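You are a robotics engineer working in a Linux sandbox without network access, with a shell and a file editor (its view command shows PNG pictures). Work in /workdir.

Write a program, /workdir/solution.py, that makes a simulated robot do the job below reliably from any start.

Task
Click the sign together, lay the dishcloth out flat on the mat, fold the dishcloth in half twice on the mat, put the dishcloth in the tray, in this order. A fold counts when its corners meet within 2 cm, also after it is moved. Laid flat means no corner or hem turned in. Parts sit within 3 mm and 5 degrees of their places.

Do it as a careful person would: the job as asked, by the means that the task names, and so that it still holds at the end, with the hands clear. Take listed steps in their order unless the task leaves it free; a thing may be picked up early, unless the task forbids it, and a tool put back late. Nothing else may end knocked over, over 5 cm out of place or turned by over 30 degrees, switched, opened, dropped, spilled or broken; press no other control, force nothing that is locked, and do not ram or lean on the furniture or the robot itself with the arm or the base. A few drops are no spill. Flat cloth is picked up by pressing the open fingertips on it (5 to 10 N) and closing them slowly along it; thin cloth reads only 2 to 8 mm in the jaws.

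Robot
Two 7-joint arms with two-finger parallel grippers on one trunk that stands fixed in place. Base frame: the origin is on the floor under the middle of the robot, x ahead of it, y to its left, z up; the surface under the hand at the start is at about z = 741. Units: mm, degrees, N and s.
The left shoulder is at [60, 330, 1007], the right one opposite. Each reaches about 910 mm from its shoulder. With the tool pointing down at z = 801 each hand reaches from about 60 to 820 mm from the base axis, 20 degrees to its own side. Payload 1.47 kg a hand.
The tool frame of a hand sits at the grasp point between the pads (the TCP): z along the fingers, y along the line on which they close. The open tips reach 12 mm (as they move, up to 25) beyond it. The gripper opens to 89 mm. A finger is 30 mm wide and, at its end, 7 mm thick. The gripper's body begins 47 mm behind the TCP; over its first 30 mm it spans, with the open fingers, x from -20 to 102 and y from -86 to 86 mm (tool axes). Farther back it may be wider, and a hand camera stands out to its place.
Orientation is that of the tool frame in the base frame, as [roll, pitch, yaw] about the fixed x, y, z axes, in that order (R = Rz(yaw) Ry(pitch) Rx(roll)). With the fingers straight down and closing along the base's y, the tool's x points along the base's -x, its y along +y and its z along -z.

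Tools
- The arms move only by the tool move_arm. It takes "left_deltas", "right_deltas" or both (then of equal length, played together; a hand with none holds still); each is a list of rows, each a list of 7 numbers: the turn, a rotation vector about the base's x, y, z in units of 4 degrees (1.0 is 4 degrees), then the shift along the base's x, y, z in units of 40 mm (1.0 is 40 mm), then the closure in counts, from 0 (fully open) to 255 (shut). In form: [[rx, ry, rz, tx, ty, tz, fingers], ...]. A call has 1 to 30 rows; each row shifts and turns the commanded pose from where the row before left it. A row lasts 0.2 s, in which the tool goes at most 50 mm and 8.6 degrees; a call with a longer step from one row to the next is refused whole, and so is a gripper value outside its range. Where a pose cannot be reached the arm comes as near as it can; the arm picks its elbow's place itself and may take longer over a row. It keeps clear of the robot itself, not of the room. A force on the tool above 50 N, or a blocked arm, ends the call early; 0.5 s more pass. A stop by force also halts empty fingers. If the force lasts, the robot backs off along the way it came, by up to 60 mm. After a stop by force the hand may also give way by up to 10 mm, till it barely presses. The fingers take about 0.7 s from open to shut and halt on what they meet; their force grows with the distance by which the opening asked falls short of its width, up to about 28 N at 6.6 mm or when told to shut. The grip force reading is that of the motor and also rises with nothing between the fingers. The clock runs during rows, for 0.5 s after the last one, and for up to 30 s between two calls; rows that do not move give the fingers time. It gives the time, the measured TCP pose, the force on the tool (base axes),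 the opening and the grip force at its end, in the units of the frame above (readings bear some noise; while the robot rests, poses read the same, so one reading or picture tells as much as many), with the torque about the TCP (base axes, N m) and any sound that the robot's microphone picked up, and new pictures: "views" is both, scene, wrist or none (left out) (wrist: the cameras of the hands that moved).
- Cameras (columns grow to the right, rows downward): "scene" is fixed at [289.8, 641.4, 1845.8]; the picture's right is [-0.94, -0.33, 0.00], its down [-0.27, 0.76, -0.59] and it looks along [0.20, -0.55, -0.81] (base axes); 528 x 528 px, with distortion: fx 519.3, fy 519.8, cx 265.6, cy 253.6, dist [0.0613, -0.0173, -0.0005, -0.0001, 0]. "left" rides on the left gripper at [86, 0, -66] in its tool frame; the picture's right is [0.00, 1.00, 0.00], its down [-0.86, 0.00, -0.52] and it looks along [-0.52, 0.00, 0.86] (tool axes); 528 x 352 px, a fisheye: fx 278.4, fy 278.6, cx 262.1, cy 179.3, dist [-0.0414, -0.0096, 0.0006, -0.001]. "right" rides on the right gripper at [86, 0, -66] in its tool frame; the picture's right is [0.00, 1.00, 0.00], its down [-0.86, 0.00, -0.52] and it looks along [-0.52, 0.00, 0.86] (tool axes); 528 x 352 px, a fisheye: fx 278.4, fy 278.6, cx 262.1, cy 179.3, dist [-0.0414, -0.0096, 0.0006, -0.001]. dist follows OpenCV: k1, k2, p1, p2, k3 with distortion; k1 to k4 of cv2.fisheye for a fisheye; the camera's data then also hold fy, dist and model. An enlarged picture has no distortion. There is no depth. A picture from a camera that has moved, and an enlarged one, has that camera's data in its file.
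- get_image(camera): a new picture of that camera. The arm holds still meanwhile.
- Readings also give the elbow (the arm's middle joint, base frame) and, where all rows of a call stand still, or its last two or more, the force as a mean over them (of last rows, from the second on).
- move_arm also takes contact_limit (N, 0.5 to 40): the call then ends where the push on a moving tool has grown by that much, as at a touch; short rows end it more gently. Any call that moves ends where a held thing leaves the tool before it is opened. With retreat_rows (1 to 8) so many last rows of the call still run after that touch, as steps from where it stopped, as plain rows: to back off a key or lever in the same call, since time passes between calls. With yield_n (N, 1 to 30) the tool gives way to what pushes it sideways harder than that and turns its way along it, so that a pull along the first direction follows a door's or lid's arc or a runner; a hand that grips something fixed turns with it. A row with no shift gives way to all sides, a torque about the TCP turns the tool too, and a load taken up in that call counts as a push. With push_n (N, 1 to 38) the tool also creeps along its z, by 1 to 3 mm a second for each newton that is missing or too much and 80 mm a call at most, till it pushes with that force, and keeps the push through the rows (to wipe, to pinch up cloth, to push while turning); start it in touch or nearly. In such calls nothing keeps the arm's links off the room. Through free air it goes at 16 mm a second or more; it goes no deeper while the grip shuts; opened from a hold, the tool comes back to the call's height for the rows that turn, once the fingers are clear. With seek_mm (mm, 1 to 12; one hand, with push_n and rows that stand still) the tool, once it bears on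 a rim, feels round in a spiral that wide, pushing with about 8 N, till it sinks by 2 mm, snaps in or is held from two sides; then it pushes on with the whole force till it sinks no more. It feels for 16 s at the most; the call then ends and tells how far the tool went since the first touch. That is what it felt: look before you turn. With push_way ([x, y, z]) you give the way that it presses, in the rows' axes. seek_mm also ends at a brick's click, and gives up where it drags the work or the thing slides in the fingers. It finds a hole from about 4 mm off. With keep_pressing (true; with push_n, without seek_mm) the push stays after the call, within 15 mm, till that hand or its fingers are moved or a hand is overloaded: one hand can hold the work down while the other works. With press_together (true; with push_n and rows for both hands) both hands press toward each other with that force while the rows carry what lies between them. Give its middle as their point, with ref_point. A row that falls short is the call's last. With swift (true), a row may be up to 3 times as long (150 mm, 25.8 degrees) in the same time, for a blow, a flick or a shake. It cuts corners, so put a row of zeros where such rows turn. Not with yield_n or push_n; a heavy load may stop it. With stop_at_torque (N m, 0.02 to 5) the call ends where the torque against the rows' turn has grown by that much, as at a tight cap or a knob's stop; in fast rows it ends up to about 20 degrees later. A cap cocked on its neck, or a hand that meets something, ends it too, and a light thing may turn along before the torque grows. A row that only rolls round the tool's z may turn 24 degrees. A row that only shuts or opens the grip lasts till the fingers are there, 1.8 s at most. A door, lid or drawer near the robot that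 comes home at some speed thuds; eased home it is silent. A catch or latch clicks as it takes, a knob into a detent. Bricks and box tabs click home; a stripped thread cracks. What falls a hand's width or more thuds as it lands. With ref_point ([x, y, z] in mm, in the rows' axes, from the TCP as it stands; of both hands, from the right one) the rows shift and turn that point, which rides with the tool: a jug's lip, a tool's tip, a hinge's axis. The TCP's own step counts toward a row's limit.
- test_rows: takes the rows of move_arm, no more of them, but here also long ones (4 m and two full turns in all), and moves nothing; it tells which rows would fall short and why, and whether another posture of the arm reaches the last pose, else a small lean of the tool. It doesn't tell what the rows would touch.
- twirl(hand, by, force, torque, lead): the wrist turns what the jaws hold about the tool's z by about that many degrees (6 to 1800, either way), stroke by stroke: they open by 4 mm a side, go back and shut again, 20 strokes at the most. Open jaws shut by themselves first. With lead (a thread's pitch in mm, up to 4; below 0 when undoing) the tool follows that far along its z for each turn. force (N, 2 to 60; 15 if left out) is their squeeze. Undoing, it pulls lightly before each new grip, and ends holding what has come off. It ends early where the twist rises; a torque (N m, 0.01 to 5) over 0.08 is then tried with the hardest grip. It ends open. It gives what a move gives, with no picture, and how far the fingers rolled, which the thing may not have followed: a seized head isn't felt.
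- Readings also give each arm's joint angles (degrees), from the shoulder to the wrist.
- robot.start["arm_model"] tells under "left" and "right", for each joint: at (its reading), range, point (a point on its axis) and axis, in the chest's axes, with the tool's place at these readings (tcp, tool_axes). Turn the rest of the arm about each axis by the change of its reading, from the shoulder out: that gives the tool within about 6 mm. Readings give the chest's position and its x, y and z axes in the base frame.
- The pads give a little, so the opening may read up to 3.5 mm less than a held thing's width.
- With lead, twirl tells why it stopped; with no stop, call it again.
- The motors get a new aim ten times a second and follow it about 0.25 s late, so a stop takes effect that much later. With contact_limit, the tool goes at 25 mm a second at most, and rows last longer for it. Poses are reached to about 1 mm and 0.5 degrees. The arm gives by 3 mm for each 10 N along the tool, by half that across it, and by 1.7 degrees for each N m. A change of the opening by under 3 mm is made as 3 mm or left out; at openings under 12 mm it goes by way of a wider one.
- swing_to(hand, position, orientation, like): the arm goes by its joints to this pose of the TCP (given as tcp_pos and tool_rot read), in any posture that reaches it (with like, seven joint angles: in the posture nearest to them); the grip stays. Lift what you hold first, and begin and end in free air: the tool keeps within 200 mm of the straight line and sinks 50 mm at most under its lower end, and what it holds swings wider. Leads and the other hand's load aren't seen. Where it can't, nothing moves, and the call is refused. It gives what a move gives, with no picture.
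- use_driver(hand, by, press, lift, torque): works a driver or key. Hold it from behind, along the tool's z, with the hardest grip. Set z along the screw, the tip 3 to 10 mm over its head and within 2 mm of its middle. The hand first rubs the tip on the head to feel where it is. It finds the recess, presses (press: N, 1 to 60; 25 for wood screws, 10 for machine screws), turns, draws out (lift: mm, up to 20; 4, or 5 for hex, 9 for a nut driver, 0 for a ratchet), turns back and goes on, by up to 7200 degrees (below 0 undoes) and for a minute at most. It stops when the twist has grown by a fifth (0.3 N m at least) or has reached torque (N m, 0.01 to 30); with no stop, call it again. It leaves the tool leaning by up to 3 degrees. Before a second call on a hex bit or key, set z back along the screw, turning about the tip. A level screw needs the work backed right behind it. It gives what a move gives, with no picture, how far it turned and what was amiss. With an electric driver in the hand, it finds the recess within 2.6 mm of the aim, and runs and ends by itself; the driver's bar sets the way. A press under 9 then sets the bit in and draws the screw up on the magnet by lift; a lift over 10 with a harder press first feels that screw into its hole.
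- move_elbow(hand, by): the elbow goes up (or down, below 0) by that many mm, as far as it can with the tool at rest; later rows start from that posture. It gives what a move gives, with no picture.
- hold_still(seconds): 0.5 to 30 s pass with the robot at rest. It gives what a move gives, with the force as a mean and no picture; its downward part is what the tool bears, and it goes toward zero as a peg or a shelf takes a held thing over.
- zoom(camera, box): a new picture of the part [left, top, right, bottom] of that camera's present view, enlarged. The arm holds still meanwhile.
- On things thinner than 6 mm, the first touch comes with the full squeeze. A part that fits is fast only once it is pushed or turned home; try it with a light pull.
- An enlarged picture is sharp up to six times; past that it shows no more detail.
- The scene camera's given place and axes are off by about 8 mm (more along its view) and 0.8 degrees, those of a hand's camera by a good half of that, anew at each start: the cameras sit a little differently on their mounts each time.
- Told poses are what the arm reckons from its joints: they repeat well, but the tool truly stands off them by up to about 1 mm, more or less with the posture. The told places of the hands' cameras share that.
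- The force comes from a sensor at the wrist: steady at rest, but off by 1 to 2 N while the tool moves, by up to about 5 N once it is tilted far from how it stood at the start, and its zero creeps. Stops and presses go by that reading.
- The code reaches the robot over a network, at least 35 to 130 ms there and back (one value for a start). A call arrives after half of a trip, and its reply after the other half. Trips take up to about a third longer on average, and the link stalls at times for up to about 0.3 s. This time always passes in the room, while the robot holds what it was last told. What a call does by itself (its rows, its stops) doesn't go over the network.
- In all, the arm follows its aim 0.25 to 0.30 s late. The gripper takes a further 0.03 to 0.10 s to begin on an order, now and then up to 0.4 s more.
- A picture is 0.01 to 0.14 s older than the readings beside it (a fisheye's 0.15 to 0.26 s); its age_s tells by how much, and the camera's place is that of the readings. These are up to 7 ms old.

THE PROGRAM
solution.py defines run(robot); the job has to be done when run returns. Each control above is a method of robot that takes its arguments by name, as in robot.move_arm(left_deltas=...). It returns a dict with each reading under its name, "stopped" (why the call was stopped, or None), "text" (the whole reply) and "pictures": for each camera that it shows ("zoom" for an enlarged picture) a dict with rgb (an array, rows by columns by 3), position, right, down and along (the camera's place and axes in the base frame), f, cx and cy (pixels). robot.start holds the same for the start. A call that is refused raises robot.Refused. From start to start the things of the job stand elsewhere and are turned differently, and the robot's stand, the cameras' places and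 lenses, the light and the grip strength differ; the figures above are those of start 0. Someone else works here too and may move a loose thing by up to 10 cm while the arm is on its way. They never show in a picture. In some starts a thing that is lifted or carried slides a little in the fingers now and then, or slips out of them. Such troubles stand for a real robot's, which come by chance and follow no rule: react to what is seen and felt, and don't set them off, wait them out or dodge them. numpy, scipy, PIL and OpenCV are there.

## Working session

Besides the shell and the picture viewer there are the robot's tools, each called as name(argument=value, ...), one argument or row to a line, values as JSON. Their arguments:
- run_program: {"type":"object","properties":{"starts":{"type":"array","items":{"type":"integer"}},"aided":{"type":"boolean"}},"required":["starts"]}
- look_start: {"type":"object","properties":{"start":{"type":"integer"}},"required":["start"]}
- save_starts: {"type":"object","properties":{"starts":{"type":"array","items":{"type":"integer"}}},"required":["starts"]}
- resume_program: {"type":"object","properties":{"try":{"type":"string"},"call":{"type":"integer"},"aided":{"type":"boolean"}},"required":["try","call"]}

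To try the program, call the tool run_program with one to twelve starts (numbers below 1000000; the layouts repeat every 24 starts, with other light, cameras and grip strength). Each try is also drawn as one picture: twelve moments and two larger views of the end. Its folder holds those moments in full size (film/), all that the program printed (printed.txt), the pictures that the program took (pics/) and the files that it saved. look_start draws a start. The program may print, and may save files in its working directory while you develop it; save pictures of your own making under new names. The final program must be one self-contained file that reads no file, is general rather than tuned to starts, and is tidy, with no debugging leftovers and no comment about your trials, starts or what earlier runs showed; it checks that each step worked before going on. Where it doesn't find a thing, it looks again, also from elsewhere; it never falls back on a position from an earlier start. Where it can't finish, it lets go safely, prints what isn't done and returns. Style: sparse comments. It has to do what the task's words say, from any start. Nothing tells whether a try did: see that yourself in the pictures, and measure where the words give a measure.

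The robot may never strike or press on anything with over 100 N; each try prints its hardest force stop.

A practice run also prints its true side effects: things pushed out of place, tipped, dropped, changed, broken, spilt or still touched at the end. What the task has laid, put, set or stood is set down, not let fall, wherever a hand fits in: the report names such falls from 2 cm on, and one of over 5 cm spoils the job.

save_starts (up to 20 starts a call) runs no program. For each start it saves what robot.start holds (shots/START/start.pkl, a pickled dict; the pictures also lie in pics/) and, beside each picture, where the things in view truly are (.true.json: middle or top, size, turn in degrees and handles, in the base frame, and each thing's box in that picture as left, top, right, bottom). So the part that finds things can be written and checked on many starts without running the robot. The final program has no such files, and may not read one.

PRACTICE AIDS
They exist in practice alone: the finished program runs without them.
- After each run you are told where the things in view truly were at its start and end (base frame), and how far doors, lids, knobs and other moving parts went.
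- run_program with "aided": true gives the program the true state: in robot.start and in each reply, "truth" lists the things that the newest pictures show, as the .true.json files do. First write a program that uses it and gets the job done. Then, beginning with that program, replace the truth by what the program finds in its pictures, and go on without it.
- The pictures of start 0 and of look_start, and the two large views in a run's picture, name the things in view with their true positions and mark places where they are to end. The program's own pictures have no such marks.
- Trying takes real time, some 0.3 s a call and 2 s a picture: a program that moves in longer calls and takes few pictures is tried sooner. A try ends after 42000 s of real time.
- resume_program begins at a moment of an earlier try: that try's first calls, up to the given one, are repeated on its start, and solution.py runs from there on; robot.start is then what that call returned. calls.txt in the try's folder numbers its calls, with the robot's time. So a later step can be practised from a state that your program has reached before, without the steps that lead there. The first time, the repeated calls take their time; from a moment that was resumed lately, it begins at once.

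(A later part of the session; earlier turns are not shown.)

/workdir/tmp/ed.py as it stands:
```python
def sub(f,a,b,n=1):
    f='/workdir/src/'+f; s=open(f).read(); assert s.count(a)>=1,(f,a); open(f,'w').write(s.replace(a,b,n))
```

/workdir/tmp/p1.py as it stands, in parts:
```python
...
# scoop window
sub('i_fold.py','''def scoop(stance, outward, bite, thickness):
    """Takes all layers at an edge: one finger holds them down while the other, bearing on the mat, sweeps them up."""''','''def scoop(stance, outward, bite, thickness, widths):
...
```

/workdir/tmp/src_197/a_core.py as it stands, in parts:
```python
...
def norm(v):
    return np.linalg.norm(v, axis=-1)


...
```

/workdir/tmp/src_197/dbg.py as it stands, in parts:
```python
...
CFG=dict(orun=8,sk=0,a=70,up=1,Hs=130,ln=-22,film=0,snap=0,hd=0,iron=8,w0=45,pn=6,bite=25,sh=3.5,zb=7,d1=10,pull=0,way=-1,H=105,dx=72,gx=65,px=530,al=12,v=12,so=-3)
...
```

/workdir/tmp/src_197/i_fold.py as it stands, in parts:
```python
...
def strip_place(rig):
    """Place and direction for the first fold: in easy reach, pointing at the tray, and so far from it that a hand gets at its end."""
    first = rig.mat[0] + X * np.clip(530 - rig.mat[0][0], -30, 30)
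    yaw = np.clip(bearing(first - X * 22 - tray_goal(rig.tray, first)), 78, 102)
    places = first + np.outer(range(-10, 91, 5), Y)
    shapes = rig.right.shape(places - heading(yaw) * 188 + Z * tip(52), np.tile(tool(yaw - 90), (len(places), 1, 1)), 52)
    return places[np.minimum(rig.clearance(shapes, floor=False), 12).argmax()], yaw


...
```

```bash
cd /workdir; cat src/dbg.py; cat mk.sh; cat tmp/pool.py; cat tmp/c5.py; cat tmp/rect.py
```

```text
# ======== development only
import pickle, time
np.set_printoptions(precision=2, suppress=True, linewidth=200)
LOG = []; CAP=1300; VERBOSE=False
_call = Rig.call
def _logged(self, control, **a):
    if len(LOG)>CAP: raise Hopeless("call cap")
    r = _call(self, control, **a); LOG.append(r)
    if r.get('stopped') and 'contact_limit' not in a and 'left the tool' not in r['stopped']:
        dbg2('STOP', r['stopped'][:150], *[(s[0], r[s+'_tcp_pos'], r[s+'_tool_rot'], r[s+'_ft_force'], r[s+'_wrist_torque'], np.round(r[s+'_joint angles']).tolist()) for s in ('left','right')])
    return r
Rig.call = _logged
def show(h, tag=''):
    r = h.rig.reading; s = h.side
    extra = ' / '.join(l for l in r['text'].split('\n') if l and not l.startswith(('left_', 'right_', 'chest', 'time', 'left joints', 'right joints')))
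    print(tag, '#%d' % len(LOG), 't', r['time'], s[0], r[s + '_tcp_pos'], r[s + '_tool_rot'], 'F', r[s + '_ft_force'], 'T', r[s + '_wrist_torque'], 'w', r[s + '_gripper_width'], 'q', np.round(r[s + '_joint angles']).astype(int).tolist(), extra)
def truth(rig, name, say=True):
    for r in LOG[::-1] + [rig.robot.start]:
        t = [t for t in r.get('truth') or [] if t['name'] == name]
        if t:
            if say: print('  T', name, [(k.get('centre', k.get('top')), k.get('yaw'), k.get('tilt'), k.get('foot_top_z')) for k in t])
            return t
def dzoom(h, P, size):
    p, R = h.p, h.R
    Q = np.array([[0, 1, 0], [-.8567, 0, -.5158], [-.5158, 0, .8567]]) @ (R.T @ (P - p) - [86, 0, -66])
    r = np.hypot(Q[0], Q[1]) + 1e-9; th = np.arctan2(r, Q[2]); d = th * (1 - .0414 * th ** 2)
    u = 278 * d * Q[:2] / r + [264, 176]; hw = min(174, size / 2 / norm(Q) * 278); u = np.clip(u, hw, [528 - hw, 352 - hw])
    return h.rig.call('zoom', camera=h.side, box=[int(u[0] - hw), int(u[1] - hw), int(u[0] + hw), int(u[1] + hw)])['pictures']['zoom']
def dlook(P, yaw, elev, dist):
    R = tool(yaw, 90 - elev + 31)
    return np.array(P) - R @ [-.5158, 0, .8567] * dist - R @ [86, 0, -66], R
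def nextcfg():
    import fcntl; lock=open('/workdir/dev/lock','w'); fcntl.flock(lock,fcntl.LOCK_EX)
    L = open('/workdir/dev/cfgs.txt').read().strip().split('\n'); open('/workdir/dev/cfgs.txt', 'w').write('\n'.join(L[1:]) + '\n'); print('CFG', L[0]); return eval('dict(%s)' % L[0])
def true_part(t):
    cls={'sign foot':Foot,'sign post':Post,'card frame':Frame,'offer card':Card,'header clip':Clip}[t['name']]
    R=turn(Z,t['yaw'])
    if cls is Post and t['tilt']>45: R=R@turn(Y,90)
    if cls is Card: R=R@turn(X,-t['tilt'])
    q=cls(np.zeros(3),R); q.place(np.array(t['centre'],float)-R[:,2]*q.height/2,R)
    if cls in (Foot,Frame) and q.p[2]<745: q.place(at(q.p,TABLE),R)
    return q
def true_scene(rig,T):
    M=np.array(T['mat'][0]['top']); F=at(M+[225,100,0],740)
    rig.parts=[Foot(F,turn(Z,-90))]+[true_part(t) for n in ('sign post','card frame','offer card','header clip') for t in T[n]]
    c=T['offer card'][0]; rig.fixtures['block']=[Box(at(np.array(c['centre'])-heading(c['yaw']+90)*1.5,TABLE+10),turn(Z,c['yaw']),(76,28,20))]
    t=T['show tray'][0]; rig.tray=Box(at(t['top'],772),turn(Z,t['yaw']+90),(412,280,64)); rig.fixtures['tray']=walls(rig.tray)
    t=T['leaflet'][0] if 'leaflet' in T else dict(centre=F+[185,30,0],yaw=-90)
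    c=np.array(t['centre'],float); R=turn(Z,t['yaw'])
    rig.fixtures['leaflet']=[Box(at(c,873)+R@[0,s*46,0],R@turn(X,s*19),(420,10,282)) for s in (1,-1)]
    return M
_measure=measure; SHOTS=[]; KEEP=False; KEEP_HUNT=True; MUTE=None
def measure(rig,part,views,*a,**k):
    p0,R0=part.centre,part.R; before=part.pose; s=_measure(rig,part,views,*a,**k)
    if KEEP: pickle.dump(dict(name=part.name,before=before,after=part.pose,held=bool(part.holder),a=a,k=k,screens=[(b.centre,b.R,b.half*2) for b in screens(rig,part)],views=[({**v.picture,'rgb':cv2.imencode('.png',v.picture['rgb'])[1]},v.p,v.R,v.width,v.mount) for v in views]),open('m%03d.pkl'%len(SHOTS),'wb'))
    if MUTE is not None: MUTE.append(s)
    else: (dbg if s<.62 or norm(part.centre-p0)>3.5 else dbg2)('  meas m%d'%len(SHOTS),part.name,'sup %.2f'%s,part.centre.round(1),'d',(part.centre-p0).round(1),turn_between(R0,part.R).round(1))
    for v in views:
        im=(255*(v.rgb/255)**.7).astype(np.uint8); pts=np.vstack([outline(v,placed(m.look()[0],*m.pose),screens(rig,m),2)[0] for m in rig.parts if m.stands_on(part)])
        for u in v.project(pts): cv2.circle(im,tuple((u*8).round().astype(int).tolist()),11,(0,255,0),-1,shift=3)
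        cv2.putText(im,'%d %s %.2f'%(len(LOG),part.name,s),(5,30),0,1,(255,0,255),2); cv2.imwrite('m%03d.jpg'%len(SHOTS),im[...,::-1]); SHOTS.append(0)
    return s
def all_truth(rig):
    T={}
    for r in [rig.robot.start]+LOG:
        for t in r.get('truth') or []: T.setdefault(t['name'],{})[tuple(np.round(np.array(t.get('centre',t.get('top')))/30)) if 'post' in t['name'] else 0]=t
    return {k:list(v.values()) for k,v in T.items()}

def dbg2(*a): print('#%d'%len(LOG),*a,file=open('log.txt','a'))
def dbg(*a): dbg2(*a); QUIET or print('#%d'%len(LOG),*a)
QUIET=True
def _failed(self,*a):
    import traceback; dbg2('FAILED',*a,'<',' '.join(f.name for f in traceback.extract_stack()[-2:-7:-1])); Exception.__init__(self,*a)
Failed.__init__=_failed
_rec=recognise
def recognise(rig,part,eye):
    global MUTE
    MUTE=[]; ok=_rec(rig,part,eye); (dbg2 if ok else dbg)(' rec m%d'%len(SHOTS),part.name,ok,np.round(MUTE,2),part.centre.round()); MUTE=None
    return ok
def corners_true(rig,fresh=False):
    if fresh: rig.call('get_image',camera='scene')
    t=truth(rig,'dishcloth',False)
    return np.array(t[0]['own_corners'])[ORDER or [0,1,2,3]] if t else np.zeros((4,3))
def spread(C): return max(norm(a-c) for a in C for c in C)
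def fmt(a): return str(np.round(a).astype(int).tolist()).replace(' ','')
ORDER=[]
def report(rig,cloth,tag):
    C=corners_true(rig,True); M=rig.mat[0]; head='%s m%.2f a%.2f yaw %.0f'%(tag,cloth.match,cloth.area/cloth.size.prod(),cloth.yaw)
    if not C.any(): return dbg(head)
    dbg2(tag,fmt(C-M))
    if tag in ('open','cover'):
        C0=np.array(truth(rig,'dishcloth',False)[0]['own_corners']); ORDER[:]=[int(((C0-C0.mean(0))@d).argmax()) for d in ((-1,-1,0),(-1,1,0),(1,1,0),(1,-1,0))]
        err=max(min(norm(c[:2]-k[:2]) for k in cloth.corners) for c in C)
        return dbg(head,'at',fmt((cloth.p-M)[:2]),'warp %.0f err %.0f'%(cloth.warp,err),'w',fmt(cloth.widths))
    v=cloth.R[:,0]*np.sign(cloth.R[1,0]); u=np.cross(v,Z)*CFG['way']
    if tag=='strip': dbg('shear',fmt([(cloth.edge(0,s,45,15)-cloth.edge(0,s,-45,15))*141/90 for s in (1,-1)]))
    if tag=='strip': return dbg(head,'B-T left,right',fmt((C[0]-C[1])@np.array([u,v]).T),fmt((C[3]-C[2])@np.array([u,v]).T))
    dbg(head,fmt((C[[0,2,3]]-C[1])@np.array([u,v,Z]).T),'SPREAD %.0f'%spread(C))
def hung(rig,tag,u):
    C=corners_true(rig,True); w=[float(h.width) for h in rig.hands if h.opening==0]
    if not C.any(): return dbg(tag,w)
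    if spread(C)>200: return dbg(tag,fmt((C[0]-C[1])@np.array([u,-Z]).T),fmt((C[3]-C[2])@np.array([u,-Z]).T),w)
    u=u*np.sign((truth(rig,'dishcloth',False)[0]['centre']-C.mean(0))@u); dbg(tag,fmt((C[[0,2,3]]-C[1])@np.array([u,-Z]).T),'S%.0f'%spread(C),w)
def recall(robot):
    p=[t for t in robot.start['truth'] if t['name']=='dishcloth'][0]['centre']
    for n in range(24):
        for f in __import__('glob').glob('/workdir/shots/%d/pics/*.true.json'%n):
            j=__import__('json').load(open(f)); j=j if isinstance(j,list) else next(v for v in j.values() if isinstance(v,list))
            if any(t['name']=='dishcloth' and norm(np.subtract(t['centre'],p))<2.5 for t in j):
                rig=restore(robot,sorted(__import__('glob').glob('/workdir/states/%d.pkl'%(72+n)))[0]); fake_sign(rig); rig.layout=72+n; return rig
def keep(rig,name='state.pkl'):
    pickle.dump(dict(tray=(rig.tray.centre,rig.tray.R,rig.tray.half*2),mat=rig.mat,low=rig.low,high=rig.high,fixtures={k:[(b.centre,b.R,b.half*2) for b in v] for k,v in rig.fixtures.items()},parts=[(q.name,q.pose) for q in rig.parts],mounts=[h.eye.mount for h in rig.hands],offsets=[h.offsets for h in rig.hands],marks=[h.eye.landmark for h in rig.hands]),open(name,'wb'))
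def restore(robot,path):
    st=pickle.load(open(path,'rb')); rig=Rig(robot); rig.mat,rig.low,rig.high=st['mat'],st['low'],st['high']
    rig.fixtures={k:[Box(*b) for b in v] for k,v in st['fixtures'].items()}
    if len(rig.fixtures['tray'])==1: rig.tray=rig.fixtures['tray'][0]
    else: rig.tray=Box(*st['tray'])
    rig.fixtures['tray']=walls(rig.tray)
    rig.parts=[{'foot':Foot,'post':Post,'frame':Frame,'card':Card,'clip':Clip}[n](*pose) for n,pose in st['parts']]
    for h,m in zip(rig.hands,st['mounts']): h.eye.mount,h.eye.landmark=m,at(rig.parts[0].p,TABLE)
    for h,o,k in zip(rig.hands,st.get('offsets',()),st.get('marks',())): h.offsets,h.eye.landmark=o,k; h.aim_p,h.aim_R=h.p,h.R
    return rig
def fake_sign(rig):
    f=rig.all(Foot)[0]; rig.fixtures['sign']=[Box(f.p+Z*85,f.R,(96,22,170))]
CFG=dict(orun=8,sk=0,a=70,up=1,Hs=130,ln=-22,film=0,snap=0,hd=0,iron=8,w0=45,pn=6,bite=25,sh=3.5,zb=7,d1=10,pull=0,way=-1,H=105,dx=72,gx=65,px=530,al=12,v=12,so=-3)
def peek(rig,tag,zoom=None):
    C=corners_true(rig,True); dbg(tag,fmt(C-rig.mat[0]),'spread %.0f'%spread(C) if spread(C)<100 else '')
    return C
def shot(rig,tag):
    if not CFG['pics']: return
    peek(rig,tag); pic=LOG[-1]['pictures']['scene']; v=View(pic,Z,np.eye(3),0); u=v.project(at(rig.mat[0],800)); u=np.clip(u,110,418)
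    rig.call('zoom',camera='scene',box=[int(k) for k in (*(u-110),*(u+110))])
def trace(rig,tag,way,second):
    if second or not CFG['trace']: return
    C=corners_true(rig,True); a,b=rig.left.p,rig.right.p; u=unit(at(a-b,0)); d=(C-(a+b)/2)@u
    dbg2(tag,'hem %.1f'%d.mean(),fmt(d)); CFG.setdefault('hems',[]).append(round(d.mean(),1))
def scene_box(rig,P,hw):
    pic=[r for r in LOG if 'scene' in (r.get('pictures') or {})][-1]['pictures']['scene']; u=np.clip(View(pic,Z,np.eye(3),0).project(P),hw,528-hw)
    return [int(k) for k in (*(u-hw),*(u+hw))]
def laid(rig,tag,u,v):
    C=corners_true(rig,True)
    if not C.any(): return dbg(tag)
    dbg(tag,fmt((C[[0,2,3]]-C[1])@np.array([u,v,Z]).T),'y%.0f'%(C[1]-rig.mat[0])[1])
def QUIETLY(f,*a):
    global QUIET
    q,QUIET=QUIET,True; f(*a); QUIET=q
def sign_report(rig):
    T=rig.call('get_image',camera='scene').get('truth') or []
    f=[t for t in T if t['name']=='sign foot']
    if f: dbg('SIGN',*[t['name'].split()[-1]+fmt(np.subtract(t['centre'],at(f[0]['centre'],0))) for t in T if t['name'] in ('sign post','card frame','offer card','header clip')])
def where(rig,tag):
    C=corners_true(rig,True); dbg2(tag,fmt(C),fmt(rig.right.p),'%.0f'%bearing(rig.right.R[:,1]),fmt(rig.right.force))
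    if CFG.get('st'): rig.call('get_image',camera='right')
#!/bin/bash
cd /workdir; cat src/[a-z]_*.py src/dbg.py dev/$1.py > solution.py
import glob,re,numpy as np,sys
rows=[]
for d in sorted(glob.glob('/workdir/runs/1[5-9]*_start*')):
    run=int(d.split('/')[-1][:3])
    if run<154: continue
    try: L=[l.split()[1:] for l in open(d+'/log.txt')]; src=open(d+'/solution.py').read()
    except OSError: continue
    g=lambda k:[w for w in L if w and w[0]==k]
    cfg=eval(re.search(r"CFG=(dict\(.*\))",src)[1])
    if g('CFG'): cfg.update(eval('dict(%s)'%''.join(g('CFG')[0][1:])))
    if cfg.get('ps',0) or cfg.get('a',70)!=70: continue
    d1=cfg['d1'] if "CFG['d1']" in src else 17
    Q=[w for w in g('quarter') if 'SPREAD' in w]; T=[w for w in g('tray') if 'SPREAD' in w]
    if len(Q)<2 or not T: continue
    it=[i for i,w in enumerate(L) if w and w[0]=='top'][-1]
    sc=[(float(w[1]),float(w[2])) for w in L[:it] if w and w[0]=='scoop']; sp=[(float(w[1]),float(w[2])) for w in L[it:] if w and w[0]=='scoop']
    over=8*(sc[-1][1]<4.55 and 'overrun' in src)
    if g('overrun'): over=float(g('overrun')[-1][1])
    rows.append(dict(n=d.split('/')[-1].replace('start',''),d1=d1+over,nf=len(sc),w=sc[-1],sp=sp,hand=g('far')[-1][1][0],pull=int(g('top')[-1][1]),Q0=np.array(eval(Q[0][-3])),Q1=np.array(eval(Q[1][-3])),q=int(Q[1][-1]),T=np.array(eval(T[-1][-3])),t=int(T[-1][-1]),dx=cfg['dx']))
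if __name__=='__main__':
  print(len(rows))
  for lo,hi in ((0,4.55),(4.55,5.3),(5.3,5.8),(5.8,6.3),(6.3,7),(7,8.5),(8.5,30)):
    R=[r for r in rows if lo<=r['w'][1]<hi and r['nf']==1]
    if R:
        v=np.array([[r['Q1'][1,1]+r['d1']-11,r['Q1'][2,1]+r['d1']-11] for r in R]); print(lo,hi,len(R),'C2v,C3v @11',v.mean(0).round(1),v.std(0).round(1),'T',sorted(r['t'] for r in R)[-8:],'retry',sum(len(r['sp'])>1 for r in R))
  for r in rows:
    if r['w'][1]>7.4 or len(r['sp'])>1 or r['t']>20: print(r['n'],r['d1'],r['nf'],r['w'],r['hand'],r['pull'],r['sp'],r['Q0'][1:].tolist(),r['Q1'][1:].tolist(),r['T'].tolist(),r['t'])
  for d1 in sorted({r['d1'] for r in rows}):
    R=[r for r in rows if r['d1']==d1 and 4.55<r['w'][1]<8.5 and r['nf']==1]
    if R: print(d1,len(R),np.mean([r['Q1'][1:].ravel() for r in R],0).round(1),np.std([r['Q1'][1:].ravel() for r in R],0).round(1))
  for lo,hi in ((-20,-3),(-3,0),(0,3),(3,6),(6,9),(9,30)):
    R=[r for r in rows if lo<=r['Q1'][1,1]<hi]; print('C2v',lo,hi,sorted(r['t'] for r in R))
import sys,glob,numpy as np
for r in sys.argv[1:]:
  for d in sorted(glob.glob('/workdir/runs/%s_start*'%r)):
    try: L=[l.split()[1:] for l in open(d+'/log.txt')]
    except OSError: continue
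    g=lambda k,n=None:[w for w in L if w and w[0]==k and (n is None or len(w)==n)]
    def t(f):
        try: return f()
        except (IndexError,ValueError,SyntaxError): return '-'
    F=lambda a:str(a).replace(' ','')
    lay=lambda k:[w for w in g(k,3) if w[2][0]=='y'][-1]
    Q=[w for w in g('quarter') if 'SPREAD' in w]; T=[w for w in g('tray') if 'SPREAD' in w]
    print(d.split('start')[-1],t(lambda:''.join(g('CFG')[0][1:]).replace('=','')),'sh',t(lambda:g('shear')[-1][1]),t(lambda:''.join(g('pinch')[-1][1:])),t(lambda:''.join([w for w in g('strip') if 'yaw' in w][-1][-2:])),t(lambda:g('far')[-1][1][0]),'p'+t(lambda:g('top')[-1][1]),'sc',' '.join('%.0f/%.0f'%(float(w[1]),float(w[2])) for w in g('scoop')),
      'O',t(lambda:F(eval(lay('open')[1])[2])),'drag',t(lambda:int(lay('brushed')[2][1:])-int(lay('open')[2][1:])),'Q',t(lambda:F(eval(Q[0][-3])[1:])),t(lambda:Q[0][-1]),'>',t(lambda:Q[-1][-3]),t(lambda:Q[-1][-1]),'T',t(lambda:T[0][-3]),t(lambda:T[0][-1]),'ov',*[w[1] for w in g('over')],t(lambda:T[-1][-3]),t(lambda:T[-1][-1]),t(lambda:T[-1][1]))
from lib import *
import sys
run=sys.argv[1]; ims=[]
for d in sorted(glob.glob('/workdir/runs/%s_start*'%run)):
    fs=sorted(glob.glob(d+'/pics/*right.png'))[-2:]
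    best=None
    for f in fs:
        v=picview(f,np.zeros(6)); c=shades(v); m=largest(cv2.morphologyEx(np.uint8(c[...,0]>0.3),cv2.MORPH_CLOSE,np.ones((25,25)))&(np.abs(np.indices(v.size).T[...,0]-264)<130)&(np.indices(v.size).T[...,1]<250))
        px=np.argwhere(m)[:,::-1].mean(0); s=norm(px-v.middle)
        if best is None or s<best[0]: best=s,v,v.onto(np.argwhere(m)[:,::-1],752)
    _,v,P=best; c=P.mean(0); S=2.5
    xs,ys=np.meshgrid(c[0]+100-np.arange(200*S)/S,c[1]+135-np.arange(100*S)/S,indexing='ij')
    im=cv2.remap(v.rgb,np.float32(v.project(np.dstack([xs,ys,xs*0+755]))),None,cv2.INTER_CUBIC).clip(0,255).astype(np.uint8).copy()
    cv2.line(im,(10,485),(10+int(20*S),485),(0,0,255),3); cv2.putText(im,d[-3:],(5,20),0,.7,(255,0,255),2); ims.append(im)
save('a.png',ims,6,1500)
```

```bash
cd /workdir; python3 tmp/pool.py | cut -c1-260 | head -70; python3 tmp/c5.py 196 | cut -c1-330
```

```text
159
0 4.55 4 C2v,C3v @11 [13.   3.2] [4.1 9. ] T [6, 9, 12, 37] retry 0
4.55 5.3 14 C2v,C3v @11 [6.6 5.4] [3.2 6.5] T [13, 14, 14, 15, 15, 21, 33, 65] retry 0
5.3 5.8 16 C2v,C3v @11 [6.1 3.9] [3.4 3.5] T [12, 13, 14, 14, 16, 17, 17, 23] retry 0
5.8 6.3 31 C2v,C3v @11 [4.4 3.5] [3.9 3.9] T [15, 15, 17, 18, 18, 21, 21, 23] retry 1
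6.3 7 84 C2v,C3v @11 [3.7 3.7] [2.7 3.6] T [20, 20, 21, 21, 21, 23, 30, 51] retry 2
7 8.5 4 C2v,C3v @11 [-1. -3.] [4.6 6.4] T [8, 10, 14, 28] retry 0
8.5 30 4 C2v,C3v @11 [12.8  9.2] [4.5 8.6] T [22, 44, 48, 76] retry 1
155_148 17 1 (7.9, 5.2) r 4 [(3.6, 3.2)] [[4, 2, 1], [9, 11, 4]] [[4, 3, 0], [0, 5, 4]] [[-2, -2, -3], [-1, -58, 10], [-7, -64, -4]] 65
155_156 17 1 (6.7, 5.9) r 8 [(7.6, 3.9)] [[-2, 7, 1], [2, 10, 12]] [[-3, 8, 1], [-9, 3, 10]] [[-1, -9, -2], [-7, 5, 1], [-13, 3, 11]] 21
156_94 17 2 (6.2, 4.3) r 0 [(8.6, 3.9)] [[17, 15, -1], [21, 19, 10]] [[17, 15, 0], [20, 18, 8]] [[3, -4, -2], [2, 20, 0], [1, 15, 9]] 24
158_170 17 1 (8.4, 7.6) r 59 [(6.1, 3.2)] [[10, -2, 1], [13, -4, 12]] [[8, -2, 1], [1, -6, 8]] [[-1, -4, -7], [9, -2, 0], [-4, -7, -1]] 14
158_179 17 2 (7.6, 3.6) l 0 [(5.6, 3.6)] [[-5, 16, 5], [-3, -21, 3]] [[-4, 17, 0], [-3, -20, 4]] [[-2, -7, -5], [-9, 7, 17], [-19, 2, 7]] 27
159_76 17 1 (7.6, 6.9) r 0 [(2.3, 2.0), (3.6, 3.3)] [[-7, 0, 1], [-3, 1, 10]] [[-7, 0, 1], [-5, 0, 9]] [[-3, -6, -1], [-12, 2, 5], [-42, -29, -1]] 51
159_77 17 1 (6.8, 4.8) r 0 [(3.7, 3.1)] [[3, 1, 2], [3, -5, 11]] [[3, 1, 2], [1, -6, 10]] [[-2, -2, -5], [1, -1, 1], [-16, -8, -9]] 21
159_79 17 1 (8.4, 6.9) r 26 [(6.3, 3.9)] [[8, 4, 2], [12, 2, 14]] [[7, 3, 2], [-2, -2, 9]] [[-4, -2, -4], [8, 1, 2], [-11, -5, -4]] 21
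160_204 17 1 (10.1, 9.7) r 11 [(3.6, 3.1)] [[-2, 0, 14], [-5, -4, 15]] [[0, 2, 8], [-6, -3, 7]] [[-3, -4, -9], [12, 0, 7], [1, -5, 6]] 22
162_76 8 1 (9.2, 9.2) r 3 [(7.9, 7.6)] [[0, 16, 0], [8, 13, 4]] [[1, 16, 0], [1, 9, 3]] [[-2, -5, -1], [-10, 8, 9], [-42, -22, 0]] 48
162_77 8 1 (7.5, 6.5) r 0 [(5.4, 2.7)] [[1, -1, 2], [7, 7, 8]] [[1, -1, 2], [0, 2, 8]] [[-3, -2, -6], [0, -6, -6], [-16, -9, -11]] 21
164_82 11 1 (10.5, 10.5) r 0 [(10.5, 7.5)] [[-5, 9, 1], [-5, 10, 5]] [[-5, 10, 1], [-11, 4, 5]] [[-4, -8, -10], [-14, 5, 9], [-41, -14, -7]] 44
164_91 11 1 (6.8, 6.5) l 52 [(3.0, 3.0)] [[6, 4, 1], [9, -3, 13]] [[7, 3, 1], [9, -3, 9]] [[30, -1, -5], [8, -4, -1], [3, -8, 0]] 30
167_72 9 1 (8.8, 7.1) r 0 [(6.5, 2.7)] [[0, -5, 2], [3, -7, 11]] [[1, -5, 2], [3, -7, 10]] [[15, -2, -5], [0, -5, -3], [-11, -10, -10]] 28
167_95 9 1 (5.9, 5.6) r 3 [(6.8, 2.8)] [[2, 7, 1], [8, 14, 8]] [[1, 6, 2], [-4, 3, 8]] [[-3, -6, -11], [-4, 5, 10], [-17, -1, 0]] 23
168_89 9 1 (10.8, 10.5) l 1 [(2.5, 2.5), (2.5, 2.5), (9.3, 6.5)] [[-1, 21, -2], [7, 24, 6]] [[-2, 22, -1], [6, 26, 6]] [[-2, -7, -7], [1, 15, 29], [-50, -31, -4]] 76
180_247 10 1 (8.9, 8.4) r 35 [(3.6, 3.1)] [[1, -2, 1], [12, -9, 16]] [[0, -3, 1], [11, -8, 9]] [[-2, -4, -5], [-3, -2, 1], [0, -4, 3]] 8
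180_250 10 1 (7.5, 4.8) r 0 [(6.5, 3.5)] [[1, 13, 0], [21, 35, 3]] [[0, 12, 0], [11, 26, 6]] [[-4, -8, -1], [-7, -2, 1], [3, 21, 14]] 33
181_249 10 1 (8.8, 6.4) r 3 [(6.8, 2.4), (3.5, 3.5)] [[2, 0, 2], [9, 13, 9]] [[3, 1, 2], [-1, 5, 8]] [[-2, -3, -5], [5, 0, 1], [-2, 2, 5]] 11
187_253 10 1 (7.6, 5.9) r 33 [(4.0, 3.6)] [[3, 6, 1], [7, 11, 11]] [[3, 5, 1], [0, 4, 11]] [[-3, -5, -4], [9, 0, 2], [11, 3, 10]] 21
187_259 18 1 (8.7, 3.5) l 56 [(7.2, 3.2)] [[37, 8, 7], [41, -15, 17]] [[36, 7, 7], [40, -15, 16]] [[37, 0, -4], [33, 4, 3], [29, -12, 7]] 37
187_261 10 1 (7.9, 6.5) r 0 [(3.1, 3.1)] [[3, 0, 2], [11, 7, 13]] [[3, 0, 2], [3, 1, 12]] [[-3, -4, -7], [8, 1, 1], [12, 3, 9]] 23
196_271 10 1 (7.9, 6.5) r 36 [(4.3, 4.1)] [[2, 7, 1], [6, 12, 11]] [[2, 8, 1], [-5, 5, 11]] [[-3, -3, -5], [5, 2, 4], [8, 6, 10]] 21
196_274 10 1 (7.4, 6.2) r 3 [(6.2, 2.0), (5.9, 2.7)] [[-2, 2, 2], [3, 8, 8]] [[-1, 2, 1], [-4, 3, 7]] [[-4, -6, -10], [2, -2, 1], [-16, -13, -6]] 23
8 1 [ 1. -1.  2.  0.  2.  8.] [0. 0. 0. 0. 0. 0.]
9 8 [ 2.6  4.6  1.  -0.4  2.6  8. ] [2.  4.1 0.7 2.9 4.2 2.8]
10 38 [1.7 3.5 1.1 1.5 2.7 8.9] [2.5 3.1 0.8 3.9 4.8 2.1]
11 27 [2.9 3.4 1.  2.1 2.  8.8] [2.4 2.2 0.8 3.8 2.8 1.9]
17 75 [ 3.5 -0.3  1.5  4.2 -0.4  9. ] [3.5 3.1 0.7 4.6 3.5 1.7]
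C2v -20 -3 [7, 8, 9, 10, 11, 12, 13, 13, 18, 20, 28]
C2v -3 0 [7, 8, 8, 8, 8, 8, 9, 9, 9, 9, 10, 10, 10, 10, 10, 11, 11, 11, 12, 12, 12, 12, 13, 14, 14, 15, 16, 16, 19, 20, 21]
C2v 0 3 [7, 8, 8, 8, 8, 8, 8, 9, 9, 9, 9, 10, 10, 10, 10, 10, 11, 11, 11, 11, 11, 11, 11, 12, 12, 12, 12, 13, 13, 13, 13, 14, 14, 14, 14, 14, 15, 15, 16, 17, 17, 17, 18, 21, 22, 23, 23, 51]
C2v 3 6 [6, 7, 9, 9, 9, 9, 10, 10, 11, 11, 11, 11, 11, 11, 11, 12, 12, 12, 12, 12, 13, 13, 13, 13, 13, 14, 14, 14, 14, 14, 14, 15, 15, 15, 16, 18, 18, 18, 18, 21, 21, 30, 65]
C2v 6 9 [9, 10, 10, 11, 11, 12, 13, 14, 16, 17, 17, 19, 19, 21, 21, 23, 37]
C2v 9 30 [13, 13, 15, 24, 27, 33, 44, 48, 76]
268 - sh [7,11] [2.7,2.7] [-3,1][2,-9] r p2 sc 8/5 4/3 O [0,-2,16] drag 3 Q [[-4,-1,2],[2,11,8]] 16 > [[-3,0,-2],[-4,-1,1],[-5,6,7]] 11 T [[-4,-2,-1],[-1,-5,3],[-9,-7,7]] 13 ov [[-4,-2,-3],[-2,-5,0],[-8,-5,4]] 10 m0.94
271 - sh [7,13] [2.4,2.4] [-1,-2][4,-5] r p36 sc 8/6 4/4 O [8,-5,18] drag 2 Q [[2,7,1],[6,12,11]] 20 > [[-1,-2,-1],[2,8,1],[-5,5,11]] 14 T [[-2,-5,-4],[5,1,2],[-3,-5,12]] 16 ov [[-3,-3,-5],[5,2,4],[8,6,10]] 21 m0.89
273 - sh - - - - p- sc  O - drag - Q - - > - - T - - ov - - -
274 - sh [5,11] [2.3,2.3] [-2,-5][5,-7] r p3 sc 7/6 6/2 6/3 O [5,-3,15] drag 4 Q [[-2,2,2],[3,8,8]] 17 > [[-1,-5,-1],[-2,0,2],[-17,-13,4]] 21 T [[-3,-8,-1],[3,-3,2],[-16,-14,-1]] 22 ov [[-4,-6,-10],[2,-2,1],[-16,-13,-6]] 23 m0.93
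277 - sh [14,14] [2.3,2.3] [-2,-3][5,-6] r p28 sc 8/6 4/3 O [5,-5,17] drag 4 Q [[-1,4,2],[7,11,10]] 20 > [[-1,-3,-1],[-1,4,1],[-2,5,10]] 14 T [[-3,-3,-1],[3,-1,2],[-2,-6,13]] 15 ov [[-3,-2,-5],[3,0,2],[-3,-4,7]] 12 m0.88
278 - sh [3,13] [2.4,2.4] [2,-7][6,-7] r p3 sc 8/7 3/3 O [9,-11,19] drag 8 Q [[5,1,2],[10,-2,12]] 16 > [[3,-7,-1],[5,1,2],[8,-3,11]] 14 T [[3,-5,-2],[5,-2,2],[0,-10,13]] 16 ov [[3,-4,-4],[6,-1,1],[0,-8,9]] 14 m0.90
279 - sh [4,14] [3.1,3.7] [-1,-5][3,-6] l p3 sc 7/6 5/3 O [5,0,11] drag 32 Q [[-1,1,2],[4,1,6]] 10 > [[0,-6,-1],[0,1,2],[2,-1,6]] 9 T [[-1,-6,-3],[-2,-9,1],[-3,-7,6]] 9 ov [[-2,-4,-7],[-2,-6,-1],[-3,-4,1]] 8 m0.88
280 - sh [11,13] [2.4,2.4] [-3,-3][6,-6] r p10 sc 9/6 4/4 O [6,-9,17] drag 9 Q [[1,2,1],[7,5,10]] 17 > [[-2,-4,-1],[1,1,1],[1,1,9]] 12 T [[-3,-2,-3],[2,-3,1],[-1,-4,8]] 11 ov [[-4,-2,-1],[2,-2,2],[0,1,7]] 9 m0.87
281 - sh [10,16] [2.4,2.4] [-1,-3][4,-7] l p8 sc 7/6 3/3 O [6,-2,18] drag 32 Q [[1,3,5],[6,2,11]] 15 > [[-1,-3,-1],[0,3,2],[1,0,10]] 12 T [[-2,-6,-1],[-3,-7,2],[-5,-6,11]] 13 ov [[-2,-5,-4],[-3,-6,1],[-4,-4,7]] 11 m0.85
282 - sh [7,14] [2.5,2.5] [-1,-3][4,-7] l p0 sc 8/6 3/3 O [6,-4,15] drag 28 Q [[3,3,4],[7,-1,14]] 17 > [[0,-3,-2],[3,3,0],[6,0,10]] 14 T [[-2,-5,-1],[2,-1,2],[0,-3,12]] 13 ov [[-2,-5,-1],[1,-1,2],[0,-4,12]] 13 m0.87
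283 - sh [7,13] [3.3,3.9] [0,-3][5,-6] l p59 sc 8/6 3/3 O [9,-1,14] drag 11 Q [[4,6,0],[8,9,8]] 17 > [[1,-2,-2],[4,6,0],[2,4,8]] 12 T [[-1,-4,-2],[5,-2,1],[0,-4,9]] 11 ov [[-1,-2,-2],[4,0,2],[0,-2,8]] 10 m0.85
290 - sh [2,13] [2.4,2.4] [-1,-5][6,-7] r p60 sc 8/6 4/4 O [8,-4,15] drag 2 Q [[0,1,2],[9,11,9]] 22 > [[-1,-4,-1],[0,1,2],[0,4,8]] 12 T [[-1,-3,-3],[4,-2,2],[2,0,10]] 14 ov [[-1,-3,-5],[3,-1,1],[1,2,4]] 10 m0.88
```

```bash
cd /workdir/tmp; cat > an1.py <<'E'
from pool import rows
import numpy as np
R=[r for r in rows if r['sp'] and 4.5<r['w'][1]<8.5 and r['nf']==1]
print(len(R))
def sh(r): return (r['T'][2]-r['T'][1]-(r['Q1'][2]-r['Q1'][1]))[:2]
for lo,hi in ((0,2.8),(2.8,3.3),(3.3,3.8),(3.8,4.5),(4.5,5.5),(5.5,6.5),(6.5,7.5),(7.5,20)):
    S=[r for r in R if lo<=r['sp'][0][0]<hi]
    if S: print('pre',lo,hi,len(S),'post',np.round(np.percentile([r['sp'][0][1] for r in S],[0,25,50,75,100]),1),'shift',np.mean([sh(r) for r in S],0).round(1),np.std([sh(r) for r in S],0).round(1),sorted(r['t'] for r in S)[-6:])
for lo,hi in ((0,2.65),(2.65,2.9),(2.9,3.15),(3.15,3.4),(3.4,3.8),(3.8,4.5),(4.5,20)):
    S=[r for r in R if lo<=r['sp'][0][1]<hi]
    if S: print('post',lo,hi,len(S),'shift',np.mean([sh(r) for r in S],0).round(1),np.std([sh(r) for r in S],0).round(1),sorted(r['t'] for r in S)[-8:])
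for lo,hi in ((-20,-3),(-3,-1),(-1,1),(1,3),(3,5),(5,7),(7,30)):
    S=[r for r in R if lo<=r['Q1'][1,1]<hi]
    print('C2v',lo,hi,len(S),'dirty %.2f'%np.mean([r['sp'][0][0]>5 for r in S]),'low',sum(r['sp'][0][1]<2.9 for r in S))
for h in 'lr':
  for lo,hi in ((0,6),(6,100)):
    S=[r for r in R if r['hand']==h and lo<=r['pull']<hi]
    print(h,lo,len(S),'dirty %.2f'%np.mean([r['sp'][0][0]>5 for r in S]),'low',sum(r['sp'][0][1]<2.9 for r in S))
import collections
D=collections.defaultdict(list)
for r in R: D[int(r['n'].split('_')[1])%24].append(r['sp'][0])
for k in sorted(D): print(k,' '.join('%.1f/%.1f'%s for s in D[k]))
E
python3 an1.py
```

```text
149
pre 0 2.8 2 post [2.  2.2 2.4 2.5 2.7] shift [-20.  -18.5] [12.  12.5] [13, 51]
pre 2.8 3.3 29 post [2.7 3.  3.1 3.2 3.2] shift [-5.5 -1.1] [4.5 3.4] [16, 16, 17, 17, 23, 30]
pre 3.3 3.8 35 post [2.7 3.2 3.3 3.6 3.7] shift [-4.6 -2.3] [4.6 3.5] [15, 18, 19, 20, 21, 65]
pre 3.8 4.5 37 post [3.1 3.6 3.7 4.  4.3] shift [-2.6 -0.9] [3.9 3.9] [17, 18, 18, 19, 21, 21]
pre 4.5 5.5 9 post [2.7 2.8 3.4 3.9 4.7] shift [-4.9 -0.6] [5.3 5.3] [12, 13, 14, 17, 17, 21]
pre 5.5 6.5 13 post [2.  2.8 3.2 3.3 5.9] shift [-5.4 -1.5] [3.8 4.3] [14, 14, 16, 18, 21, 23]
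pre 6.5 7.5 20 post [2.4 3.1 3.2 3.4 4.8] shift [-6.4 -1.6] [4.  4.2] [18, 18, 19, 23, 28, 33]
pre 7.5 20 4 post [3.1 3.1 3.5 4.4 6. ] shift [-3.   0.8] [4.1 3.9] [10, 14, 20, 21]
post 0 2.65 3 shift [-16.7 -15. ] [11.9 12. ] [11, 23, 51]
post 2.65 2.9 15 shift [-8.9 -0.9] [5.8 4.4] [13, 14, 15, 16, 16, 21, 23, 28]
post 2.9 3.15 29 shift [-5.9 -0.6] [4.5 3.5] [16, 17, 17, 18, 20, 21, 23, 30]
post 3.15 3.4 40 shift [-4.2 -2. ] [3.  3.9] [14, 14, 14, 14, 14, 15, 19, 65]
post 3.4 3.8 33 shift [-2.7 -1.1] [3.1 3.9] [16, 16, 17, 18, 18, 18, 21, 33]
post 3.8 4.5 25 shift [-3.  -1.2] [4.6 4.1] [14, 17, 17, 19, 19, 21, 21, 21]
post 4.5 20 4 shift [-6.2 -3.5] [1.1 1.5] [11, 18, 18, 20]
C2v -20 -3 10 dirty 0.30 low 1
C2v -3 -1 21 dirty 0.29 low 3
C2v -1 1 27 dirty 0.30 low 4
C2v 1 3 30 dirty 0.20 low 3
C2v 3 5 28 dirty 0.25 low 2
C2v 5 7 19 dirty 0.21 low 3
C2v 7 30 14 dirty 0.43 low 2
l 0 19 dirty 0.42 low 2
l 6 11 dirty 0.27 low 2
r 0 74 dirty 0.27 low 14
r 6 45 dirty 0.20 low 0
0 7.1/3.1 6.5/3.1 6.4/3.2 3.7/3.1 3.1/2.7 6.5/2.7 3.7/2.7 6.7/3.1
1 6.5/3.1 3.1/3.1 4.7/4.0 6.8/3.1
2 4.1/3.1 6.1/3.1 6.1/3.2 3.7/3.7 3.3/3.3 3.7/3.7 4.4/3.9 3.9/3.7 5.9/4.1 4.3/4.1
3 4.0/4.0 3.6/3.3 4.0/4.0 6.9/4.0 3.2/3.2 3.6/3.6 3.6/3.6
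4 5.9/5.9 3.6/3.2 6.3/3.3 3.6/3.6 3.3/3.3 2.3/2.0 3.8/3.8 3.6/3.3 6.9/3.6 4.1/3.7 3.6/3.3
5 6.8/4.8 4.1/3.1 3.6/3.6 3.7/3.1 5.4/2.7 2.7/2.7 3.7/3.7 4.0/4.0
6 4.3/4.3 6.4/3.2 7.5/3.1 4.1/3.6 4.1/3.6 6.9/3.2 5.3/3.4
7 12.0/6.0 6.9/3.3 6.3/3.9 3.5/3.1 3.3/3.3 3.9/3.6 3.6/3.1 4.3/4.1
8 3.6/3.2 3.6/3.6 7.2/3.2 4.0/3.6 3.7/3.7 3.6/3.6 3.2/3.2 3.2/3.2 4.4/4.0 6.8/3.2
9 3.2/2.8 5.5/3.3 6.8/2.4
10 3.9/3.9 3.9/3.6 3.3/3.3 3.3/3.3 3.3/3.3 3.6/3.3 6.5/3.5 6.8/3.5 6.2/2.0
11 5.9/2.8 3.1/3.1 4.4/4.0
12 3.6/3.6 7.6/3.9 4.5/3.9 3.2/3.2 3.2/2.9
13 3.2/3.2 4.5/3.9 3.2/3.2 4.0/4.0 3.2/3.2 3.6/3.6 3.6/3.2 4.0/3.6 4.0/3.6 4.0/3.6 3.6/3.2
14 4.3/4.3 3.6/3.2 3.1/2.8 3.3/3.3 4.5/2.8 3.1/3.1
15 4.0/3.6 4.3/3.5 4.8/3.1
16 3.1/3.1 6.5/3.2 3.1/3.1 4.4/4.0
17 3.2/3.2 4.0/3.7 5.9/2.8 5.2/2.7 3.1/2.9
18 6.5/3.2 4.4/3.2 8.1/3.1 3.2/3.2
19 3.1/2.8 3.1/3.1 3.0/3.0 3.3/3.3
20 3.1/3.1 4.0/3.6 3.1/2.7
21 3.2/3.2 3.1/3.1
22 4.7/4.7 3.6/3.6 5.9/2.7 4.4/4.0
23 4.0/3.7 3.2/3.2 6.5/3.1 4.1/4.1 3.1/3.1 4.4/4.0 4.3/4.0 6.8/2.8 3.1/3.1 3.9/3.5
```

```bash
cd /workdir/tmp; cat > an2.py <<'E'
from pool import rows
import numpy as np
R=[r for r in rows if r['sp']]
def sh(r): return (r['T'][2]-r['T'][1]-(r['Q1'][2]-r['Q1'][1]))[:2]
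def s2(T):
    C=np.vstack([T,[0,0,0]])[:,:2]; return int(round(np.linalg.norm(C[:,None]-C,axis=2).max()))
for h in 'rl':
  for lo,hi in ((0,1),(1,6),(6,14),(14,30),(30,45),(45,100)):
    S=[r for r in R if r['hand']==h and lo<=r['pull']<hi]
    if S: print(h,lo,hi,len(S),'post',np.percentile([r['sp'][0][1] for r in S],[10,50,90]).round(1),'w',np.percentile([r['w'][1] for r in S],[10,50,90]).round(1),'shift',np.median([sh(r) for r in S],0),'Q',np.median([r['Q1'][:,:2].ravel() for r in S],0),'T3',sorted(r['t'] for r in S)[-7:],'T2',sorted(s2(r['T']) for r in S)[-7:],'med',np.median([r['t'] for r in S]),sorted({int(r['n'].split('_')[1])%24 for r in S}))
X=np.array([[*r['Q1'][:,:2].ravel(),r['w'][0],r['w'][1],min(r['pull'],10),r['d1'],r['sp'][0][1]] for r in R if r['sp'][0][1]<4.5])
print(np.corrcoef(X.T)[-1].round(2))
E
python3 an2.py
```

```text
r 0 1 54 post [2.7 3.2 4. ] w [4.8 6.3 6.8] shift [-5.  -2.5] Q [ 0.  -4.   3.   0.5  2.   1. ] T3 [21, 23, 24, 28, 33, 44, 51] T2 [18, 19, 24, 27, 30, 43, 51] med 13.0 [0, 4, 5, 8, 9, 10, 14, 16, 20, 21, 22]
r 1 6 25 post [2.7 3.3 4.1] w [5.2 6.3 6.8] shift [-5. -3.] Q [ 0. -4.  3.  1.  1.  3.] T3 [17, 18, 18, 23, 23, 48, 65] T2 [11, 17, 17, 17, 21, 47, 64] med 12.0 [4, 9, 10, 14, 20, 23]
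r 6 14 9 post [3.1 3.6 4. ] w [5.8 6.  7.4] shift [-3. -2.] Q [ 0. -4.  2.  2.  1.  1.] T3 [10, 10, 13, 15, 17, 21, 22] T2 [6, 8, 9, 10, 10, 16, 17] med 13.0 [9, 12, 16, 22]
r 14 30 23 post [3.2 3.6 4. ] w [5.  6.4 6.8] shift [-4. -2.] Q [-1. -4.  3.  2.  2.  3.] T3 [15, 16, 18, 18, 19, 20, 21] T2 [12, 12, 12, 14, 17, 18, 20] med 13.0 [3, 7, 12, 13]
r 30 45 4 post [3.2 3.6 4. ] w [5.3 6.2 7.8] shift [3.5 3.5] Q [-1.  -3.5  2.   4.5 -1.5  4.5] T3 [8, 15, 21, 21] T2 [4, 10, 14, 16] med 18.0 [3, 7, 13]
r 45 100 10 post [3.1 3.7 4.1] w [5.9 6.2 6.6] shift [-2.  0.] Q [-0.5 -3.5  4.5  3.   1.5  0. ] T3 [11, 13, 14, 14, 16, 18, 19] T2 [8, 8, 11, 12, 14, 15, 18] med 13.5 [2]
l 0 1 14 post [3.1 3.2 3.6] w [4.5 6.4 6.9] shift [-4.  1.] Q [ 0.5 -4.   2.   3.   4.5 -1. ] T3 [11, 11, 13, 13, 14, 17, 27] T2 [7, 8, 9, 9, 10, 10, 19] med 11.0 [6, 11, 17, 18]
l 1 6 8 post [2.7 3.3 3.6] w [6.  6.5 7.9] shift [-3.5  3. ] Q [-0.5 -4.   1.5  3.5  3.5  0.5] T3 [8, 8, 9, 11, 11, 17, 76] T2 [3, 4, 6, 6, 6, 9, 69] med 10.0 [6, 15, 17]
l 6 14 3 post [2.7 2.9 3.8] w [6.2 6.4 6.5] shift [-1.  5.] Q [-1. -3.  0.  7.  1.  1.] T3 [11, 12, 13] T2 [7, 7, 11] med 12.0 [11, 17]
l 14 30 4 post [3.1 3.1 3.7] w [5.5 5.8 6.5] shift [-2.5  2. ] Q [ 0.5 -6.   2.   4.5  2.   0. ] T3 [9, 10, 11, 12] T2 [4, 6, 6, 8] med 10.5 [1]
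l 45 100 5 post [2.9 3.1 3.3] w [4.6 6.3 6.5] shift [-7.  0.] Q [ 1. -4.  5.  3.  9. -2.] T3 [10, 10, 11, 30, 37] T2 [5, 5, 6, 30, 37] med 11.0 [19]
[-0.09  0.06  0.06  0.1  -0.07  0.16 -0.06 -0.1   0.19  0.12  1.  ]
```

```bash
cd /workdir/tmp; python3 - <<'E'
from ed import sub
sub('i_fold.py',"np.outer(range(-10, 91, 5), Y)","np.outer(range(CFG['p0'], 91, 5), Y)")
sub('dbg.py',"CFG=dict(","CFG=dict(p0=10,")
E
cd ..; echo '* p0=10' > dev/cfgs.txt; ./mk.sh e69
df -h /workdir | tail -1
```

```text
/dev/vda        252G  9.8G   72G  12% /
```

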